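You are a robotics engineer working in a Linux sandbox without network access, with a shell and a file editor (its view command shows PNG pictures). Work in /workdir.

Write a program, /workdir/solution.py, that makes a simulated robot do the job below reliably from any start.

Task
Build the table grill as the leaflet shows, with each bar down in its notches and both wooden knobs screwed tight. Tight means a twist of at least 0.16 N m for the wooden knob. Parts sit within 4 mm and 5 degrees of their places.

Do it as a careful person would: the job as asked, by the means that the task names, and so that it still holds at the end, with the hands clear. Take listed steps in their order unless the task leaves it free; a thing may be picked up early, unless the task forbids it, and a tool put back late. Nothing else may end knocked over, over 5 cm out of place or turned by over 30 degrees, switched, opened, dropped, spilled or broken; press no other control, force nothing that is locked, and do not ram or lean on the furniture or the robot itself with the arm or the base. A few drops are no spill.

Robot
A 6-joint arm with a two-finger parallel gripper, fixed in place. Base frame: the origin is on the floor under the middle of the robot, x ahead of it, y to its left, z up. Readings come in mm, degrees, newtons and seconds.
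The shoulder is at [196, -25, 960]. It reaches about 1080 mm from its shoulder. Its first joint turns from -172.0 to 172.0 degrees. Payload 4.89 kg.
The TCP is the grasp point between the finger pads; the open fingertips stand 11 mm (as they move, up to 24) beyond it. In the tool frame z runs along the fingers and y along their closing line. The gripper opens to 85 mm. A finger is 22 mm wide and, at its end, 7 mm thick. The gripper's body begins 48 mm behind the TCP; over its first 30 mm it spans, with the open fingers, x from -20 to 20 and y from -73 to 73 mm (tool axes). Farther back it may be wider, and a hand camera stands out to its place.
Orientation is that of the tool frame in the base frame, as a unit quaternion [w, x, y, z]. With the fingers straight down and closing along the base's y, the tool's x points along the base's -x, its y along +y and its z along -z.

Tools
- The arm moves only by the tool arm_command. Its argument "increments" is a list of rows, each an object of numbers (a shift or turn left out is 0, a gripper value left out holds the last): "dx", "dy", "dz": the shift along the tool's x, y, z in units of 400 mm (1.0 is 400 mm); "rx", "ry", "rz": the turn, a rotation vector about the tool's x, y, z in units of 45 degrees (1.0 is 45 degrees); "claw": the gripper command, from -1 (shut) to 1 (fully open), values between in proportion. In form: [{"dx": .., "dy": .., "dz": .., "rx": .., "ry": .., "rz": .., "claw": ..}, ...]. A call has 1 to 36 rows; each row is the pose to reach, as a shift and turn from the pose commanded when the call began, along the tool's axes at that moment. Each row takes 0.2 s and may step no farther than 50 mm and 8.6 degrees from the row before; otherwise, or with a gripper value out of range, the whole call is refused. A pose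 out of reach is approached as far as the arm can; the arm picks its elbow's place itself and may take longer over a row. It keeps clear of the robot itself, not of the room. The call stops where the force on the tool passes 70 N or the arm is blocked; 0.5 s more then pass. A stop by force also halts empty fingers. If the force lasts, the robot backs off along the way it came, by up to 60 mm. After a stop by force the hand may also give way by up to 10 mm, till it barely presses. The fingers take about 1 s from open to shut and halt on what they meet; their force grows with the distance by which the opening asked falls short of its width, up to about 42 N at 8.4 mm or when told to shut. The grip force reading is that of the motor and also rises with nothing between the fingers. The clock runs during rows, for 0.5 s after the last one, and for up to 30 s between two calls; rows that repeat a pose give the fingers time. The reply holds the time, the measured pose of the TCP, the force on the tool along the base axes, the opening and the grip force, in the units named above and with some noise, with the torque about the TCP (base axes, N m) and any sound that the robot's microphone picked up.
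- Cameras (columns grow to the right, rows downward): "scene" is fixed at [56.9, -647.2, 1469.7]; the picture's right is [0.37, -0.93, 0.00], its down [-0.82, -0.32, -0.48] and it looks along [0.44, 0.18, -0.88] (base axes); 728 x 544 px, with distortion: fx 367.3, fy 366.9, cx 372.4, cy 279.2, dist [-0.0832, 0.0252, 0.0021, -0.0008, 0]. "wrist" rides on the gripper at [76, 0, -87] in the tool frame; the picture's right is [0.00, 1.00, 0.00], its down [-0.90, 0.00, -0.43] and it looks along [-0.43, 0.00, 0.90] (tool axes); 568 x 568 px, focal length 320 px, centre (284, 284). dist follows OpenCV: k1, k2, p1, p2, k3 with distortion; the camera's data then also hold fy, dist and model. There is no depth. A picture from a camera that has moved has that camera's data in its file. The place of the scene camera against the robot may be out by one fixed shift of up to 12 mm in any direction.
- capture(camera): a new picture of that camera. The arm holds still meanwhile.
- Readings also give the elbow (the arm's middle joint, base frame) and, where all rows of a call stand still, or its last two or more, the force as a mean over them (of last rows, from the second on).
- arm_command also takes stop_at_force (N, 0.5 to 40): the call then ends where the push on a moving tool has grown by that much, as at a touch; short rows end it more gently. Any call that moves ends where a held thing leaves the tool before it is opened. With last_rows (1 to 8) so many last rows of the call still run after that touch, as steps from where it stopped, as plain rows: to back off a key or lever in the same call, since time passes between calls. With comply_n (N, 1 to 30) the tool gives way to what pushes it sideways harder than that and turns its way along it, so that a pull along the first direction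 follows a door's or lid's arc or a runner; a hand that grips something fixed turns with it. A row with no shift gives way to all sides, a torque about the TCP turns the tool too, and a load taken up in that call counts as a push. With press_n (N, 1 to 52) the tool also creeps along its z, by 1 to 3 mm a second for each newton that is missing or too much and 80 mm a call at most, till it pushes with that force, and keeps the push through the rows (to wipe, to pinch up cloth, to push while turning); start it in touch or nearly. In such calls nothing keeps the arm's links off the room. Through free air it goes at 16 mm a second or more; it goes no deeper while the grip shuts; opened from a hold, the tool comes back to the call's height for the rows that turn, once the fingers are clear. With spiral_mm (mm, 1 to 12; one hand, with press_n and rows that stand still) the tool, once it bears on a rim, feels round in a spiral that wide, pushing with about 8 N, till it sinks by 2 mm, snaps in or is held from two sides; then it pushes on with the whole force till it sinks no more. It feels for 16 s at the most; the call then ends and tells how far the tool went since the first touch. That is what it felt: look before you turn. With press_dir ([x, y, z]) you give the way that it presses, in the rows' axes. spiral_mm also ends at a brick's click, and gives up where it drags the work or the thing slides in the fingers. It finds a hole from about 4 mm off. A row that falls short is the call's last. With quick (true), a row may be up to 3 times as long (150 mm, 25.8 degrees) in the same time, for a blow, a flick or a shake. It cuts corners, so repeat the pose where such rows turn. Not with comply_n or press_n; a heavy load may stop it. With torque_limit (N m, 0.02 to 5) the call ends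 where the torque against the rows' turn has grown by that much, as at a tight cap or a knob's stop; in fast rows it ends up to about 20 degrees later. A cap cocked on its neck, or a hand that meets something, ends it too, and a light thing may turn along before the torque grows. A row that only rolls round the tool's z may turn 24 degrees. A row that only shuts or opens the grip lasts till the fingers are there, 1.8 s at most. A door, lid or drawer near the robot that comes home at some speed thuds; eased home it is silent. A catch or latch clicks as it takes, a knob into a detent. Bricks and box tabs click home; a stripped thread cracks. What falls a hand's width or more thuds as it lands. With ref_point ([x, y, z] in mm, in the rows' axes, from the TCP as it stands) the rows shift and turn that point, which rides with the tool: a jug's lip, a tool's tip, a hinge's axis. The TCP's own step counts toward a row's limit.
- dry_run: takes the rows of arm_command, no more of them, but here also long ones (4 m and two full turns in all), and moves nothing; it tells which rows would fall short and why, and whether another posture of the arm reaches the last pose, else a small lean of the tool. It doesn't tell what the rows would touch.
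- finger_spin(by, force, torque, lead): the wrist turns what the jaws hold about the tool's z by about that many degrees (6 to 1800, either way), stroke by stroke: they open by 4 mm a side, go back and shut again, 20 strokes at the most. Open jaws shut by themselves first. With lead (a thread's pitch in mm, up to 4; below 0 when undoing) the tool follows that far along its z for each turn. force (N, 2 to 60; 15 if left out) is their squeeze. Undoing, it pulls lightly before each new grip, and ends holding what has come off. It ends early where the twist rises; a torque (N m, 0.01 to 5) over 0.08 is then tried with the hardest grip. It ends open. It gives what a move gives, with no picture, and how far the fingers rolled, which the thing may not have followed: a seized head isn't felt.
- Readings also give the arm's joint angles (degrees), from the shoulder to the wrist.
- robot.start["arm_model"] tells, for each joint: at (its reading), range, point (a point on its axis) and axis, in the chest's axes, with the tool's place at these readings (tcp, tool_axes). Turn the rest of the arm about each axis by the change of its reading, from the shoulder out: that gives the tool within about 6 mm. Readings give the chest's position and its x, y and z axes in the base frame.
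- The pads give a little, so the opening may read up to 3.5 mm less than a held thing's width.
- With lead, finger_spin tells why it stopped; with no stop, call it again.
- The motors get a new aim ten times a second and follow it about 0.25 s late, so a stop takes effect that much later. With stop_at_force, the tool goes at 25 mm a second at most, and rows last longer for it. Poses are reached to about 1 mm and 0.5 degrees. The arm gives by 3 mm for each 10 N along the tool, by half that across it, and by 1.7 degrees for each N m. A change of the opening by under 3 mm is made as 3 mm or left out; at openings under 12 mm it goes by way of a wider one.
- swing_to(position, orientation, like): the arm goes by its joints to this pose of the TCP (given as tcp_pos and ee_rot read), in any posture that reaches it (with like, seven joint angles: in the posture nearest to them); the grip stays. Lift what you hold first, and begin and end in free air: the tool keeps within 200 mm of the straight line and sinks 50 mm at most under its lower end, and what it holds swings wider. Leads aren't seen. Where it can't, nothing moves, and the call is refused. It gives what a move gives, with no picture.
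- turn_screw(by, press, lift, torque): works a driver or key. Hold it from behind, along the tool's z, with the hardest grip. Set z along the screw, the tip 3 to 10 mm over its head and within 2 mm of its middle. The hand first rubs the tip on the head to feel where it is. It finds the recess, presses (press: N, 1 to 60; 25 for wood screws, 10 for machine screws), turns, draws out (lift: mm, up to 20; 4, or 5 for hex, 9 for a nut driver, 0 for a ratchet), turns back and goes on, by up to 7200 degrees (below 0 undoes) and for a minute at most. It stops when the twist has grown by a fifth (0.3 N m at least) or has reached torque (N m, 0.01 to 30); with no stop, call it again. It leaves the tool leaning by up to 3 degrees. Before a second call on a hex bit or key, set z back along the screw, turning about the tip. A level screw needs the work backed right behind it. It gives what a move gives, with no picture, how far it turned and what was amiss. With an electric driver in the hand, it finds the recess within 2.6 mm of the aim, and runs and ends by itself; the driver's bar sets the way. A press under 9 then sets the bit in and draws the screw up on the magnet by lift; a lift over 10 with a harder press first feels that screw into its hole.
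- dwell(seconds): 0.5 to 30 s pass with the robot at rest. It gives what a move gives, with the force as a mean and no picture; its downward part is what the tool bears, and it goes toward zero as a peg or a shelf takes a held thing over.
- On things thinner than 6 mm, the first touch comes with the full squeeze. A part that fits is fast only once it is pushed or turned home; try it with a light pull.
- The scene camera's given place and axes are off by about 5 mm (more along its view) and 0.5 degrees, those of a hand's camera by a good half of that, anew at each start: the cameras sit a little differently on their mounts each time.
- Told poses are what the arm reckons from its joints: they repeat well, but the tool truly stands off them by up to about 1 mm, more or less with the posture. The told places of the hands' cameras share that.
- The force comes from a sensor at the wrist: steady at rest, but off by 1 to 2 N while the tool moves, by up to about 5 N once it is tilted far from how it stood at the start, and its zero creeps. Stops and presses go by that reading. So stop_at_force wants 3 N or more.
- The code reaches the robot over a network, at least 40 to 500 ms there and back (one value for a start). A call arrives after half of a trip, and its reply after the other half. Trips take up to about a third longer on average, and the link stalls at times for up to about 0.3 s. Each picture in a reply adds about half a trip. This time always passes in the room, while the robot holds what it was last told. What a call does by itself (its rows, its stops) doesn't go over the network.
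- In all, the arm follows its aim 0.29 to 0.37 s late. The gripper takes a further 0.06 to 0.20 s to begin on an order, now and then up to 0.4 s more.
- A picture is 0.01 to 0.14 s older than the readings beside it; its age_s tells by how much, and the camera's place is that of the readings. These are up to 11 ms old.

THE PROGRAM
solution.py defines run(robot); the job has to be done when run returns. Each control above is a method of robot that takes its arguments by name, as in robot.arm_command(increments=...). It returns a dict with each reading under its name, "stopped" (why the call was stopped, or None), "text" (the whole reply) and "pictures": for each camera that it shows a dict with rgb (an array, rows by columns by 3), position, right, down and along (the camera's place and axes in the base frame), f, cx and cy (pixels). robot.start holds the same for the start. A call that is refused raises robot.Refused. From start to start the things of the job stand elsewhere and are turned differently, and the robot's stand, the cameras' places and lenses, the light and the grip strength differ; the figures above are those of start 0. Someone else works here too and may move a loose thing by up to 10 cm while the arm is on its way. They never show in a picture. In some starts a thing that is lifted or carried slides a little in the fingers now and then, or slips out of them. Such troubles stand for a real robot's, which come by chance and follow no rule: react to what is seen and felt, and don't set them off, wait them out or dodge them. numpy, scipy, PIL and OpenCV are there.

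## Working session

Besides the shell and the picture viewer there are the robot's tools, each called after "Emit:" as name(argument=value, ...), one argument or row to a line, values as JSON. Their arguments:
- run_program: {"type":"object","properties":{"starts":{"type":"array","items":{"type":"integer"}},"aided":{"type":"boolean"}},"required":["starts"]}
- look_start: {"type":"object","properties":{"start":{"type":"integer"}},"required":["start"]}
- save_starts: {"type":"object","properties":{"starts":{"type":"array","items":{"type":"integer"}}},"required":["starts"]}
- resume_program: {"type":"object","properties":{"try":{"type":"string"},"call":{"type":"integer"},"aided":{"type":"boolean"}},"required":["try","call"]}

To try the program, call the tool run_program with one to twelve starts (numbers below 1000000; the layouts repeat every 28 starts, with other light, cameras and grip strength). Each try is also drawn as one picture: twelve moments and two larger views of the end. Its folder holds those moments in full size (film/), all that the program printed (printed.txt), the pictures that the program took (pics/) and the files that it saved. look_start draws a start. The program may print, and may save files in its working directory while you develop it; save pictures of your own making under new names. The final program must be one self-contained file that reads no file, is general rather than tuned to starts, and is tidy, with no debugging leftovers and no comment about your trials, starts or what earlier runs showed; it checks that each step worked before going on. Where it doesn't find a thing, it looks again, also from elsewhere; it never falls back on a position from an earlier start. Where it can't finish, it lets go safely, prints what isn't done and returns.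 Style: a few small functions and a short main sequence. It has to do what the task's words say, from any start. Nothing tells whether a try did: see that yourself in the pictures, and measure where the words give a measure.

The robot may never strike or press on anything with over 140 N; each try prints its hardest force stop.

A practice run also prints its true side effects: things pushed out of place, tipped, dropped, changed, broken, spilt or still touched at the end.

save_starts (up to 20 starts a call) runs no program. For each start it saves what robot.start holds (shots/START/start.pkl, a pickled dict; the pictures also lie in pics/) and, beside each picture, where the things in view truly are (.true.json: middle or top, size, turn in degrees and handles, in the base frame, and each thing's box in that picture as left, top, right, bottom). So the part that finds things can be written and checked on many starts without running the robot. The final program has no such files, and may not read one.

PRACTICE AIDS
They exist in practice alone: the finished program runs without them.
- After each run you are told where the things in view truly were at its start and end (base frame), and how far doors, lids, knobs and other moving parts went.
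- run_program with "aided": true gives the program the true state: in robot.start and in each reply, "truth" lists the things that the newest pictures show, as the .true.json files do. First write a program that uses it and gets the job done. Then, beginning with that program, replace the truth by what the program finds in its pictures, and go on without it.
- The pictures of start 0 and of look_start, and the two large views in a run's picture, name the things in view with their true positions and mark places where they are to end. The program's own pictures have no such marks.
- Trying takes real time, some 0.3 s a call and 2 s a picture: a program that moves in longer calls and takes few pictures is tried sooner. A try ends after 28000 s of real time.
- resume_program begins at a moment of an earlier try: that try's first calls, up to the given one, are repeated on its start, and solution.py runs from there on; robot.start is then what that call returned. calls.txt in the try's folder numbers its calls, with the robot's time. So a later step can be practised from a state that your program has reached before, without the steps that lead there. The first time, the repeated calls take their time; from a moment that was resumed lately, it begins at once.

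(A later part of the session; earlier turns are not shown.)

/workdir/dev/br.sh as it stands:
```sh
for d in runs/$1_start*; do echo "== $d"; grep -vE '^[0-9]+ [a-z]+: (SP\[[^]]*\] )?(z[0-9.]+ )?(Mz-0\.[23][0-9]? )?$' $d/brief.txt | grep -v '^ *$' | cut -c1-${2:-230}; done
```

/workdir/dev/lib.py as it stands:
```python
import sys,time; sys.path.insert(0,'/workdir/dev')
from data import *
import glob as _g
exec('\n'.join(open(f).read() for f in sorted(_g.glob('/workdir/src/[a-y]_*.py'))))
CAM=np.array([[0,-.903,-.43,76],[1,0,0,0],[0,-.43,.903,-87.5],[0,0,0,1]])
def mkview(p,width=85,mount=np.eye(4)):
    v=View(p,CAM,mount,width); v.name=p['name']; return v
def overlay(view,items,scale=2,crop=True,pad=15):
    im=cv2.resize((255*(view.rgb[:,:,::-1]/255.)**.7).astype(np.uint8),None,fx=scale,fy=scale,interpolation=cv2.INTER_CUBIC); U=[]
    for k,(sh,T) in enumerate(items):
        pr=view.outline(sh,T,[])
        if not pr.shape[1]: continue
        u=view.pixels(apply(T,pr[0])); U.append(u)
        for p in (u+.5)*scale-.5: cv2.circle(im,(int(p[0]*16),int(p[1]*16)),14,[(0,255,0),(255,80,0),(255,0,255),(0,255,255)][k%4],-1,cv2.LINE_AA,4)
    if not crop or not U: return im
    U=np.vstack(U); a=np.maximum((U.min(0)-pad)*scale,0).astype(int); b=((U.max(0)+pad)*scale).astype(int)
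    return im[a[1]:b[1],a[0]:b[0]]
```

Emit:
run_program(
  starts=[1009,42,50,80,1031,1024],
  aided=true,
)

```text
start 1009: the program ran to its end; ended at 1192 s after 393 calls; force stops 0; side effects: none; picture: runs/057_start1009/film.png
truly, at the start (base frame, mm): grill firebox middle [877.0, 42.0, 793.0], turned 84.0 degrees; ash pan middle [736.0, 490.0, 759.0], turned 63.0 degrees; coal grate middle [1000.0, 471.0, 760.0], turned -143.0 degrees; notched comb middle [652.0, 114.0, 781.0], turned -88.0 degrees; notched comb middle [690.0, 115.0, 781.0], turned -88.0 degrees; grill bar middle [880.0, -195.0, 791.0], turned -93.0 degrees; grill bar middle [878.0, -233.0, 791.0], turned -93.0 degrees; grill bar middle [876.0, -271.0, 791.0], turned -93.0 degrees; grill bar middle [874.0, -309.0, 791.0], turned -93.0 degrees; grill bar middle [872.0, -347.0, 791.0], turned -93.0 degrees; grill bar middle [870.0, -385.0, 791.0], turned -93.0 degrees; drip cup middle [741.0, -229.0, 765.0], turned -104.0 degrees; fat gutter middle [659.0, -217.0, 759.0], turned 88.0 degrees; wooden knob middle [796.0, -458.0, 766.0], turned -7.0 degrees; wooden knob middle [713.0, -394.0, 766.0], turned -172.0 degrees
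truly, at the end (base frame, mm): grill firebox middle [877.0, 41.0, 793.0], turned 84.0 degrees; ash pan middle [852.0, 44.0, 791.0], turned 84.0 degrees; coal grate middle [853.0, 45.0, 813.0], turned 84.0 degrees; notched comb middle [803.0, 49.0, 839.0], turned -96.0 degrees; notched comb middle [902.0, 39.0, 834.0], turned -96.0 degrees; grill bar middle [844.0, -51.0, 853.0], turned -95.0 degrees; grill bar middle [847.0, -13.0, 853.0], turned -95.0 degrees; grill bar middle [851.0, 25.0, 853.0], turned -95.0 degrees; grill bar middle [856.0, 63.0, 853.0], turned -95.0 degrees; grill bar middle [858.0, 101.0, 853.0], turned -95.0 degrees; grill bar middle [863.0, 138.0, 853.0], turned -95.0 degrees; fat gutter middle [949.0, 34.0, 827.0], turned 84.0 degrees; wooden knob middle [868.0, 201.0, 839.0], turned -76.0 degrees; wooden knob middle [836.0, -113.0, 839.0], turned -134.0 degrees; comb stand middle [671.0, 114.0, 758.0], turned -88.0 degrees; leaflet middle [1134.0, 102.0, 883.0], turned -97.0 degrees
The grill is built.

start 42: the program ran to its end; ended at 1231 s after 409 calls; force stops 0; side effects: none; picture: runs/057_start42/film.png
truly, at the start (base frame, mm): grill firebox middle [887.0, 190.0, 793.0], turned -80.0 degrees; ash pan middle [732.0, 504.0, 759.0], turned -77.0 degrees; coal grate middle [974.0, 528.0, 760.0], turned -14.0 degrees; notched comb middle [660.0, 186.0, 781.0], turned -104.0 degrees; notched comb middle [696.0, 176.0, 781.0], turned -104.0 degrees; grill bar middle [869.0, -99.0, 791.0], turned -90.0 degrees; grill bar middle [870.0, -137.0, 791.0], turned -90.0 degrees; grill bar middle [870.0, -175.0, 791.0], turned -90.0 degrees; grill bar middle [870.0, -213.0, 791.0], turned -90.0 degrees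; grill bar middle [870.0, -251.0, 791.0], turned -90.0 degrees; grill bar middle [870.0, -289.0, 791.0], turned -90.0 degrees; drip cup middle [701.0, -34.0, 765.0], turned -123.0 degrees; fat gutter middle [636.0, -230.0, 759.0], turned -99.0 degrees; wooden knob middle [705.0, -182.0, 766.0], turned 69.0 degrees; wooden knob middle [711.0, -288.0, 766.0], turned 166.0 degrees; comb stand middle [678.0, 181.0, 758.0], turned -104.0 degrees
truly, at the end (base frame, mm): grill firebox middle [879.0, 188.0, 793.0], turned -80.0 degrees; ash pan middle [904.0, 192.0, 791.0], turned -80.0 degrees; coal grate middle [903.0, 192.0, 813.0], turned -80.0 degrees; notched comb middle [953.0, 201.0, 839.0], turned 100.0 degrees; notched comb middle [854.0, 183.0, 834.0], turned 100.0 degrees; grill bar middle [887.0, 286.0, 853.0], turned -80.0 degrees; grill bar middle [893.0, 248.0, 853.0], turned -80.0 degrees; grill bar middle [900.0, 211.0, 853.0], turned -80.0 degrees; grill bar middle [906.0, 173.0, 853.0], turned -80.0 degrees; grill bar middle [913.0, 136.0, 853.0], turned -80.0 degrees; grill bar middle [920.0, 99.0, 853.0], turned -80.0 degrees; drip cup middle [808.0, 174.0, 793.0], turned -97.0 degrees; fat gutter middle [808.0, 175.0, 827.0], turned -80.0 degrees; wooden knob middle [875.0, 348.0, 839.0], turned 153.0 degrees; wooden knob middle [931.0, 37.0, 839.0], turned -90.0 degrees; comb stand middle [678.0, 181.0, 758.0], turned -104.0 degrees
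The grill is built.

start 50: the program ran to its end; ended at 1263 s after 419 calls; force stops 0; side effects: none; picture: runs/057_start50/film.png
truly, at the start (base frame, mm): grill firebox middle [854.0, 249.0, 793.0], turned -99.0 degrees; ash pan middle [649.0, 634.0, 759.0], turned 98.0 degrees; coal grate middle [910.0, 633.0, 760.0], turned 165.0 degrees; notched comb middle [604.0, 239.0, 781.0], turned -102.0 degrees; notched comb middle [641.0, 231.0, 781.0], turned -102.0 degrees; grill bar middle [806.0, 9.0, 791.0], turned -85.0 degrees; grill bar middle [809.0, -29.0, 791.0], turned -85.0 degrees; grill bar middle [813.0, -67.0, 791.0], turned -85.0 degrees; grill bar middle [816.0, -105.0, 791.0], turned -85.0 degrees; grill bar middle [819.0, -143.0, 791.0], turned -85.0 degrees; grill bar middle [822.0, -181.0, 791.0], turned -85.0 degrees; drip cup middle [659.0, 29.0, 765.0], turned -18.0 degrees; fat gutter middle [592.0, -94.0, 759.0], turned -92.0 degrees; wooden knob middle [645.0, -49.0, 772.0], turned -88.0 degrees; wooden knob middle [874.0, -307.0, 766.0], turned 8.0 degrees
truly, at the end (base frame, mm): grill firebox middle [855.0, 229.0, 793.0], turned -81.0 degrees; ash pan middle [879.0, 233.0, 791.0], turned 99.0 degrees; coal grate middle [881.0, 233.0, 813.0], turned 98.0 degrees; notched comb middle [930.0, 240.0, 839.0], turned 98.0 degrees; notched comb middle [830.0, 226.0, 834.0], turned 99.0 degrees; grill bar middle [865.0, 327.0, 853.0], turned -82.0 degrees; grill bar middle [871.0, 289.0, 853.0], turned -82.0 degrees; grill bar middle [876.0, 252.0, 853.0], turned -82.0 degrees; grill bar middle [881.0, 214.0, 853.0], turned -82.0 degrees; grill bar middle [887.0, 176.0, 853.0], turned -82.0 degrees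; grill bar middle [893.0, 139.0, 853.0], turned -82.0 degrees; drip cup middle [784.0, 219.0, 793.0], turned -6.0 degrees; fat gutter middle [784.0, 219.0, 827.0], turned -81.0 degrees; wooden knob middle [903.0, 77.0, 839.0], turned -71.0 degrees; wooden knob middle [856.0, 389.0, 839.0], turned -59.0 degrees; comb stand middle [622.0, 235.0, 758.0], turned -102.0 degrees
The grill is built.

start 80: the program ran to its end; ended at 1191 s after 408 calls; force stops 0; side effects: none; picture: runs/057_start80/film.png
truly, at the start (base frame, mm): grill firebox middle [895.0, 152.0, 793.0], turned -93.0 degrees; ash pan middle [753.0, 531.0, 759.0], turned -115.0 degrees; coal grate middle [988.0, 511.0, 760.0], turned -110.0 degrees; notched comb middle [712.0, 252.0, 781.0], turned -95.0 degrees; notched comb middle [750.0, 248.0, 781.0], turned -95.0 degrees; grill bar middle [900.0, -92.0, 791.0], turned -80.0 degrees; grill bar middle [907.0, -130.0, 791.0], turned -80.0 degrees; grill bar middle [913.0, -167.0, 791.0], turned -80.0 degrees; grill bar middle [920.0, -205.0, 791.0], turned -80.0 degrees; grill bar middle [927.0, -242.0, 791.0], turned -80.0 degrees; grill bar middle [934.0, -279.0, 791.0], turned -80.0 degrees; drip cup middle [762.0, -78.0, 765.0], turned -98.0 degrees; fat gutter middle [693.0, -106.0, 759.0], turned -88.0 degrees; wooden knob middle [754.0, -268.0, 766.0], turned 25.0 degrees; wooden knob middle [737.0, -331.0, 766.0], turned 84.0 degrees
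truly, at the end (base frame, mm): grill firebox middle [884.0, 145.0, 793.0], turned -85.0 degrees; ash pan middle [908.0, 148.0, 791.0], turned -85.0 degrees; coal grate middle [909.0, 147.0, 813.0], turned -85.0 degrees; notched comb middle [959.0, 151.0, 839.0], turned 95.0 degrees; notched comb middle [859.0, 143.0, 834.0], turned 95.0 degrees; grill bar middle [899.0, 242.0, 853.0], turned -85.0 degrees; grill bar middle [902.0, 204.0, 853.0], turned -85.0 degrees; grill bar middle [906.0, 166.0, 853.0], turned -85.0 degrees; grill bar middle [910.0, 128.0, 853.0], turned -85.0 degrees; grill bar middle [913.0, 90.0, 853.0], turned -85.0 degrees; grill bar middle [916.0, 52.0, 853.0], turned 95.0 degrees; drip cup middle [811.0, 138.0, 793.0], turned -72.0 degrees; fat gutter middle [811.0, 138.0, 827.0], turned -85.0 degrees; wooden knob middle [894.0, 304.0, 839.0], turned -78.0 degrees; wooden knob middle [922.0, -10.0, 839.0], turned 158.0 degrees; comb stand middle [731.0, 250.0, 758.0], turned -95.0 degrees
The grill is built.

start 1031: the program ran to its end; ended at 1200 s after 391 calls; force stops 0; side effects: none; picture: runs/057_start1031/film.png
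truly, at the start (base frame, mm): grill firebox middle [891.0, 160.0, 793.0], turned -86.0 degrees; ash pan middle [710.0, 498.0, 759.0], turned -88.0 degrees; coal grate middle [926.0, 523.0, 760.0], turned -21.0 degrees; notched comb middle [646.0, 178.0, 781.0], turned -84.0 degrees; notched comb middle [684.0, 182.0, 781.0], turned -84.0 degrees; grill bar middle [878.0, -105.0, 791.0], turned -90.0 degrees; grill bar middle [878.0, -143.0, 791.0], turned -90.0 degrees; grill bar middle [878.0, -181.0, 791.0], turned -90.0 degrees; grill bar middle [879.0, -219.0, 791.0], turned -90.0 degrees; grill bar middle [879.0, -257.0, 791.0], turned -90.0 degrees; grill bar middle [879.0, -295.0, 791.0], turned -90.0 degrees; drip cup middle [687.0, -290.0, 765.0], turned 167.0 degrees; fat gutter middle [749.0, -294.0, 759.0], turned -89.0 degrees; wooden knob middle [662.0, -130.0, 766.0], turned 118.0 degrees; wooden knob middle [716.0, -53.0, 766.0], turned -176.0 degrees; comb stand middle [665.0, 180.0, 758.0], turned -84.0 degrees
truly, at the end (base frame, mm): grill firebox middle [882.0, 155.0, 793.0], turned -81.0 degrees; ash pan middle [906.0, 159.0, 791.0], turned -81.0 degrees; coal grate middle [906.0, 159.0, 813.0], turned -81.0 degrees; notched comb middle [956.0, 167.0, 839.0], turned -81.0 degrees; notched comb middle [857.0, 151.0, 834.0], turned -81.0 degrees; grill bar middle [892.0, 253.0, 853.0], turned -81.0 degrees; grill bar middle [897.0, 215.0, 853.0], turned -81.0 degrees; grill bar middle [903.0, 178.0, 853.0], turned -81.0 degrees; grill bar middle [909.0, 140.0, 853.0], turned -81.0 degrees; grill bar middle [914.0, 102.0, 853.0], turned -81.0 degrees; grill bar middle [921.0, 65.0, 853.0], turned -81.0 degrees; drip cup middle [811.0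, 143.0, 793.0], turned -140.0 degrees; fat gutter middle [811.0, 144.0, 827.0], turned 99.0 degrees; wooden knob middle [931.0, 3.0, 839.0], turned 158.0 degrees; wooden knob middle [881.0, 315.0, 839.0], turned 151.0 degrees; comb stand middle [665.0, 180.0, 758.0], turned -84.0 degrees
The grill is built.

start 1024: the program ran to its end; ended at 1265 s after 411 calls; force stops 0; side effects: none; picture: runs/057_start1024/film.png
truly, at the start (base frame, mm): grill firebox middle [930.0, 167.0, 793.0], turned -85.0 degrees; ash pan middle [741.0, 457.0, 759.0], turned -90.0 degrees; coal grate middle [960.0, 488.0, 760.0], turned 25.0 degrees; notched comb middle [735.0, 157.0, 781.0], turned -76.0 degrees; notched comb middle [771.0, 167.0, 781.0], turned -76.0 degrees; grill bar middle [908.0, -82.0, 791.0], turned -92.0 degrees; grill bar middle [907.0, -120.0, 791.0], turned -92.0 degrees; grill bar middle [906.0, -158.0, 791.0], turned -92.0 degrees; grill bar middle [905.0, -196.0, 791.0], turned -92.0 degrees; grill bar middle [904.0, -234.0, 791.0], turned -92.0 degrees; grill bar middle [902.0, -272.0, 791.0], turned -92.0 degrees; drip cup middle [675.0, -125.0, 765.0], turned -34.0 degrees; fat gutter middle [1003.0, -403.0, 759.0], turned -3.0 degrees; wooden knob middle [709.0, -55.0, 766.0], turned -152.0 degrees; wooden knob middle [713.0, -241.0, 766.0], turned -135.0 degrees
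truly, at the end (base frame, mm): grill firebox middle [888.0, 146.0, 793.0], turned -79.0 degrees; ash pan middle [912.0, 151.0, 791.0], turned -79.0 degrees; coal grate middle [913.0, 150.0, 813.0], turned 102.0 degrees; notched comb middle [962.0, 161.0, 839.0], turned -79.0 degrees; notched comb middle [863.0, 142.0, 834.0], turned 101.0 degrees; grill bar middle [893.0, 244.0, 853.0], turned -79.0 degrees; grill bar middle [901.0, 207.0, 853.0], turned -79.0 degrees; grill bar middle [908.0, 170.0, 853.0], turned -79.0 degrees; grill bar middle [915.0, 133.0, 853.0], turned -79.0 degrees; grill bar middle [923.0, 95.0, 853.0], turned -79.0 degrees; grill bar middle [930.0, 58.0, 853.0], turned -79.0 degrees; drip cup middle [817.0, 131.0, 793.0], turned 3.0 degrees; fat gutter middle [817.0, 132.0, 827.0], turned -79.0 degrees; wooden knob middle [881.0, 306.0, 839.0], turned 155.0 degrees; wooden knob middle [943.0, -4.0, 839.0], turned 169.0 degrees; comb stand middle [753.0, 162.0, 758.0], turned -76.0 degrees
The grill is built.
```

```bash
cd /workdir; sh dev/br.sh 057 | grep -v 'bar: z3[0-9.]* HOP *$'; python dev/chk.py 057
```

```text
== runs/057_start1009
SURVEY 
113 grate: DETOUR HAUL 
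122 grate: TUM[1.,-1.5,-0.8],tilt0/1 z53.3 
204 comb: z64.1 V48/48(0,0,0,0,-1,0) 
234 bar: T(-3,-2,1;-0) z101.8 
END 393 t1192 cpu132
== runs/057_start1024
SURVEY 
28 knob: DRAG z74.0 Mz-0.3 
126 grate: DETOUR SETDOWN z-0.3 
140 grate: TUM[2.2,0.3,-1.5],tilt0/1 z53.0 
202 comb: T(-3,2,4;3) H70/76(0,0,-9,0,-6,0) z60.3 
312 bar: T(-1,-1,3;-0) z101.4 
END 411 t1265 cpu134
== runs/057_start1031
SURVEY 
28 knob: DRAG z74.8 Mz-0.31 
END 391 t1199 cpu116
== runs/057_start42
SURVEY 
28 knob: DRAG z74.5 Mz-0.29 
73 knob: z74.8 Mz-0.3 V67/74(3,6,-4,1,-1,-5) 
129 grate: DETOUR HAUL 
138 grate: TUM[0.7,0.1,-1.9],tilt0/1 z53.3 
END 409 t1230 cpu133
== runs/057_start50
SURVEY 
28 knob: DRAG DRAG z73.4 Mz-0.25 
83 knob: z73.5 Mz-0.07 
135 grate: DETOUR HAUL 
144 grate: TUM[-0.8,-1.2,-1.9],tilt0/1 z53.3 
169 cup: z28.2 V83/87(1,0,0,1,-3,-2) 
END 419 t1263 cpu140
== runs/057_start80
SURVEY 
28 knob: DRAG z73.5 Mz-0.29 
124 grate: DETOUR HAUL 
133 grate: TUM[-0.9,-2.1,-1.7],tilt0/1 z53.0 
158 cup: SP[-1.9,0.3,0.2] SITS83/37 z32.2 
180 gutter: H81/86(0,0,-2,0,-2,0) z67.7 
END 408 t1191 cpu135
057_start1009  pan 0.8/0/0  gra 1.6/0/0  cup 0.4/0/0  gut 0.5/0/0  com 0.6/0/0  kno 1.2/0/0  bar 1.6/1/3
057_start1024  pan 0.2/0/0  gra 1.3/1/0  cup 0.8/0/0  gut 0.5/0/0  com 1.0/0/0  kno 0.5/0/0  bar 1.1/0/3
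057_start1031  pan 0.2/0/0  gra 0.2/0/0  cup 0.9/0/0  gut 1.0/0/0  com 0.5/0/0  kno 0.4/0/0  bar 1.3/0/3
057_start42  pan 1.0/0/0  gra 0.4/0/0  cup 1.1/0/0  gut 0.6/0/0  com 0.8/0/0  kno 0.5/0/0  bar 1.0/0/3
057_start50  pan 0.4/0/0  gra 1.8/1/0  cup 1.3/0/0  gut 1.3/0/0  com 1.4/1/0  kno 0.6/0/0  bar 1.1/1/3
057_start80  pan 0.9/0/0  gra 0.6/0/0  cup 0.8/0/0  gut 0.7/0/0  com 1.0/0/0  kno 0.5/0/0  bar 1.3/0/3
```

```bash
cd /workdir; awk '$1>=60 && $1<=112' runs/057_start50/log.txt | cut -c1-220 | grep -v ' fit '; grep -ho 'Mz-\?[0-9.]*' runs/0[45]*_start*/brief.txt | sort | uniq -c
```

```text
 62  168   in hand true [-1.4 -0.5  0.1] 0
 63  173     arm_co stop_a=4 [860.5 379.  864.1] F [-0.1  0.3 -1.1] Mz 0.01 w 31.9 row 20: the force on the tool
 63  173   let go at z 73.4
 64  175     arm_co [860.5 379.  864.1] F [-0.4  0.  -1.3] Mz -0.02 w 50.4 
 67  178 tighten knob
 71  189     arm_co stop_a=5 [856.  388.6 870.8] F [0.2 0.3 0.4] Mz 0.04 w 50.4 
 72  191     arm_co [855.9 389.  871. ] F [-0.6  1.7  1. ] Mz 0.03 w 31.9 
 73  257     finger by=1080 torque=0.25 [856.  389.3 867.7] F [0.  0.  0.3] Mz 0.0 w 47.7 
 74  321     finger by=1080 torque=0.25 [856.6 388.1 865.7] F [ 0.1  0.1 -0.3] Mz 0.01 w 47.7 
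 75  357     finger by=1080 torque=0.25 [856.1 389.3 864.7] F [0.1 0.  0.1] Mz 0.01 w 47.2 t the wrist rose to the torqu
 76  359     arm_co [856.1 389.3 864.8] F [0.2 0.  0.2] Mz 0.0 w 31.5 
 77  360     arm_co torque=0.25 [856.1 389.3 864.8] F [ 0.1  0.2 -0.5] Mz -0.25 w 31.5 row 3: the torque grew by the
 78  361     arm_co [856.1 389.3 864.8] F [ 0.2  0.1 -0.5] Mz 0.02 w 50.4 
 80  363 inspect knob
 83  368 build_in knob 
 86  373 sight knob True true[-1.3 -1.6 -1. ] tilt0 cpu0
 86  373   grasp 0 w32 lean 0 slant 0 q6 -2
 86  373 take knob  
 90  384     arm_co stop_a=5 [645.8 -49.  797.1] F [0.1 0.  0.2] Mz 0.03 w 50.4 
 91  386     arm_co [645.8 -49.  797.2] F [-0.2 -0.1  0.5] Mz 0.03 w 31.9 
 92  388 put 
 95  392   in hand true [ 1.4 -0.7  1.4] 1
 96  398     arm_co stop_a=4 [904.8  76.8 870.9] F [-0.2 -1.   0. ] Mz -0.01 w 31.5 row 21: the force on the tool
 96  398   let go at z 73.5
 97  399     arm_co [904.8  76.8 870.9] F [-0.1 -0.3  0.6] Mz 0.02 w 50.4 
100  403 tighten knob
104  410     arm_co stop_a=5 [904.   77.1 871.3] F [0.2 0.1 0.3] Mz 0.03 w 50.4 
105  412     arm_co [904.   76.9 871.4] F [-0.3 -1.3  0.6] Mz 0.03 w 31.5 
106  479     finger by=1080 torque=0.25 [903.5  76.9 867.6] F [-0.2 -0.1 -0.1] Mz 0.01 w 47.7 
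107  545     finger by=1080 torque=0.25 [903.   76.8 866.2] F [ 0.2 -0.2 -0.5] Mz 0.01 w 47.7 
108  581     finger by=1080 torque=0.25 [903.   77.  866.1] F [-0.3 -0.3 -0.3] Mz 0.03 w 47.2 t the wrist rose to the torqu
109  583     arm_co [903.   77.  866.2] F [-0.2 -0.1 -0.3] Mz 0.03 w 31.5 
110  585     arm_co torque=0.25 [903.   76.9 866.2] F [-0.2 -0.2 -0.2] Mz -0.07 w 31.5 row 4: the torque grew by the
111  586     arm_co [903.   76.9 866.3] F [-0.2 -0.2 -0.2] Mz 0.01 w 50.4 
      1 Mz-0.04
      1 Mz-0.07
      1 Mz-0.17
      1 Mz-0.18
      2 Mz-0.19
      2 Mz-0.21
      1 Mz-0.23
      1 Mz-0.24
      5 Mz-0.25
      9 Mz-0.26
      9 Mz-0.27
     14 Mz-0.28
     19 Mz-0.29
     20 Mz-0.3
     10 Mz-0.31
      2 Mz-0.32
```

```bash
cd /workdir; cat src/*.py > solution.py; awk 'length>120{print FILENAME": "FNR}' solution.py; cat dev/un.py; python dev/un.py; grep -n '#' solution.py; wc solution.py; python -c "
import ast,sys
t=ast.parse(open('solution.py').read())
F=[(n.end_lineno-n.lineno+1,n.name) for n in ast.walk(t) if isinstance(n,ast.FunctionDef)]
print(len(F),sorted(F)[-10:])"
```

```text
# rebuild views and a bench for an unaided run
from lib import *
import vis
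np.set_printoptions(precision=1,suppress=True,linewidth=200)
class Un:
    def __init__(s,run):
        run='/workdir/runs/'+run
        caps=[int(l.split()[0]) for l in open(run+'/calls.txt') if 'capture' in l]
        fs=sorted(glob.glob(run+'/pics/*_wrist.json'),key=lambda f:int(f.split('/')[-1].split('_')[0]))[1:]
        s.M=dict(zip(caps,fs)); s.mount=np.eye(4)
        V=[s.view(k) for k in caps[:5]]; sh=SHAPES['firebox']
        T=sightings('firebox',frame((0,0,750)),V,(860,0,750),600)[0][0]
        T=max((fit(sh,T@frame(yaw=y),V,(25,25,0,0,0,8)) for y in (-24,-12,0,12,24)),key=lambda r:r[1])[0]
        _,s.box,s.mount=max((calibrate(sh,T@frame(yaw=y),V) for y in (0,180)),key=lambda r:r[0])
    def view(s,k,w=85):
        v=View(vis.load(s.M[k][:-5]),CAM,s.mount,w); v.name=k; return v
    def bench(s,n,views):
        b=Bench.__new__(Bench); b.things=[]; b.held=None; b.level=s.box[2,3]; b.box=b.add('firebox',s.box)
        for name,seat in STEPS[:n]: b.add(name,s.box@seat).seat=seat
        for lee in ((8,8,0,0,0,3),(2,2,.3,0,0,1)): b.box.pose,e=b.fit(b.box,views,lee)
        b.others(); print('box',unscrew(b.box.pose),round(e,2)); return b
if __name__=='__main__':
    U=Un('047_start1009'); V=[U.view(253,14),*(U.view(k) for k in (256,258,260))]; b=U.bench(8,V); t=b.things[-1]
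    for vs in (V[:2],V):
        for c in b.things[-2:]:
            for lee in (.7,5): T,e=b.fit(c,vs,[lee]*6); print(len(vs),lee,round(e,2),unscrew(inv(c.pose)@T))
    W=[U.view(k) for k in (263,265,267)]; t.seat=None
    src=open('../src/f_bench.py').read(); i=src.index('def tumbled'); j=src.index('def confirm(')
    S=t.pose.copy(); LAST=[]
    exec(src[i:j].replace("        return sorted(results, key","        print('  ',len(results),[f'{e:.0f}:{unscrew(inv(S)@T)}' for e,T in sorted(results,key=lambda r:-r[0])[:3]]); LAST[:]=[max(results,key=lambda r:r[0])[1]]\n        return sorted(results, key"))
    for P in (S,T):
        t.pose=P; print(tumbled(b,t,W,330) is not None)
    known=b.others(t); W2=[v.without(known) for v in W]
    for P in (S,T): print('ev',evidence(P,outlines_of(t.shape,P,W2,known)),evidence(P,outlines_of(t.shape,P,W,known)),b.fit(t,W,[.5]*6)[1])
    cv2.imwrite('t.png',vis.stack([overlay(v,[(t.shape,T)],2.2) for v in (V[1],*W)],4))
box [846.9  49.1 750.   -0.   -0.   84.8] 0.74
2 0.7 0.48 [-0.4  0.   0.  -0.3 -0.1  0.2]
2 5 0.48 [-0.3 -0.   0.1 -0.5 -0.2  0.2]
2 0.7 0.46 [-0.2  1.4  1.3  0.1 -0.6  1. ]
2 5 0.64 [ 1.2  1.7  5.4  0.5 -3.   1. ]
4 0.7 0.47 [-0.5  0.   0.  -0.2  0.1  0. ]
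4 5 0.47 [-0.6  0.   0.  -0.3  0.1  0. ]
4 0.7 0.42 [-0.3  0.7  0.7 -1.3 -0.2  1. ]
4 5 0.67 [ 1.3  1.7  5.8  0.1 -3.   1. ]
18:# ---------------------------------------------------------------- poses
59:# ---------------------------------------------------------------- models
232:# ---------------------------------------------------------------- arm
348:# ---------------------------------------------------------------- vision
597:# ---------------------------------------------------------------- grasps
668:    # A comb that lies flat is taken by its edges and laid over a rim, where the wide open jaws can scoop it up.
673:    # Between two bars there is room for the fingertips only. One that has rolled over is taken by a flank and a rim.
782:# ---------------------------------------------------------------- finding things
1099:# ---------------------------------------------------------------- handling
1518:# ---------------------------------------------------------------- the job
 1547 10292 75708 solution.py
150 [(17, 'lower'), (17, 'sight'), (19, 'find_firebox'), (20, 'hop'), (20, 'tighten'), (21, 'fit'), (21, 'sightings'), (23, '__init__'), (27, 'bring'), (29, 'tumbled')]Traceback (most recent call last):
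  File "/workdir/dev/un.py", line 28, in <module>
    src=open('../src/f_bench.py').read(); i=src.index('def tumbled'); j=src.index('def confirm(')
        ~~~~^^^^^^^^^^^^^^^^^^^^^
FileNotFoundError: [Errno 2] No such file or directory: '../src/f_bench.py'
```

```bash
cd /workdir; cat > dev/lint.py <<'E'
import ast,collections,sys
t=ast.parse(open('/workdir/solution.py').read())
loads=collections.Counter([n.id for n in ast.walk(t) if isinstance(n,ast.Name) and isinstance(n.ctx,ast.Load)]+[n.attr for n in ast.walk(t) if isinstance(n,ast.Attribute) and isinstance(n.ctx,ast.Load)])
for n in ast.walk(t):
    if isinstance(n,(ast.FunctionDef,ast.ClassDef)) and not loads[n.name] and n.name not in('run','__init__'): print('unused def',n.name)
    if isinstance(n,(ast.Import,ast.ImportFrom)):
        for a in n.names:
            if not loads[a.asname or a.name]: print('unused import',a.name)
    if isinstance(n,ast.Attribute) and isinstance(n.ctx,ast.Store) and not loads[n.attr]: print('unused attr',n.attr)
    if isinstance(n,ast.FunctionDef):
        L={m.id for m in ast.walk(n) if isinstance(m,ast.Name) and isinstance(m.ctx,ast.Load)}
        S={m.id for m in ast.walk(n) if isinstance(m,ast.Name) and isinstance(m.ctx,ast.Store)}|{a.arg for a in n.args.args}
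        if S-L-{'_','self'}: print('unused local',n.name,S-L-{'_','self'})
for n in t.body:
    if isinstance(n,ast.Assign):
        for m in ast.walk(n.targets[0]):
            if isinstance(m,ast.Name) and not loads[m.id]: print('unused const',m.id)
E
python dev/lint.py; rm -rf src_v58; cp -r src src_v58; md5sum solution.py
```

```text
041ec6cad1e998baf0a79861a5905f24  solution.py
```

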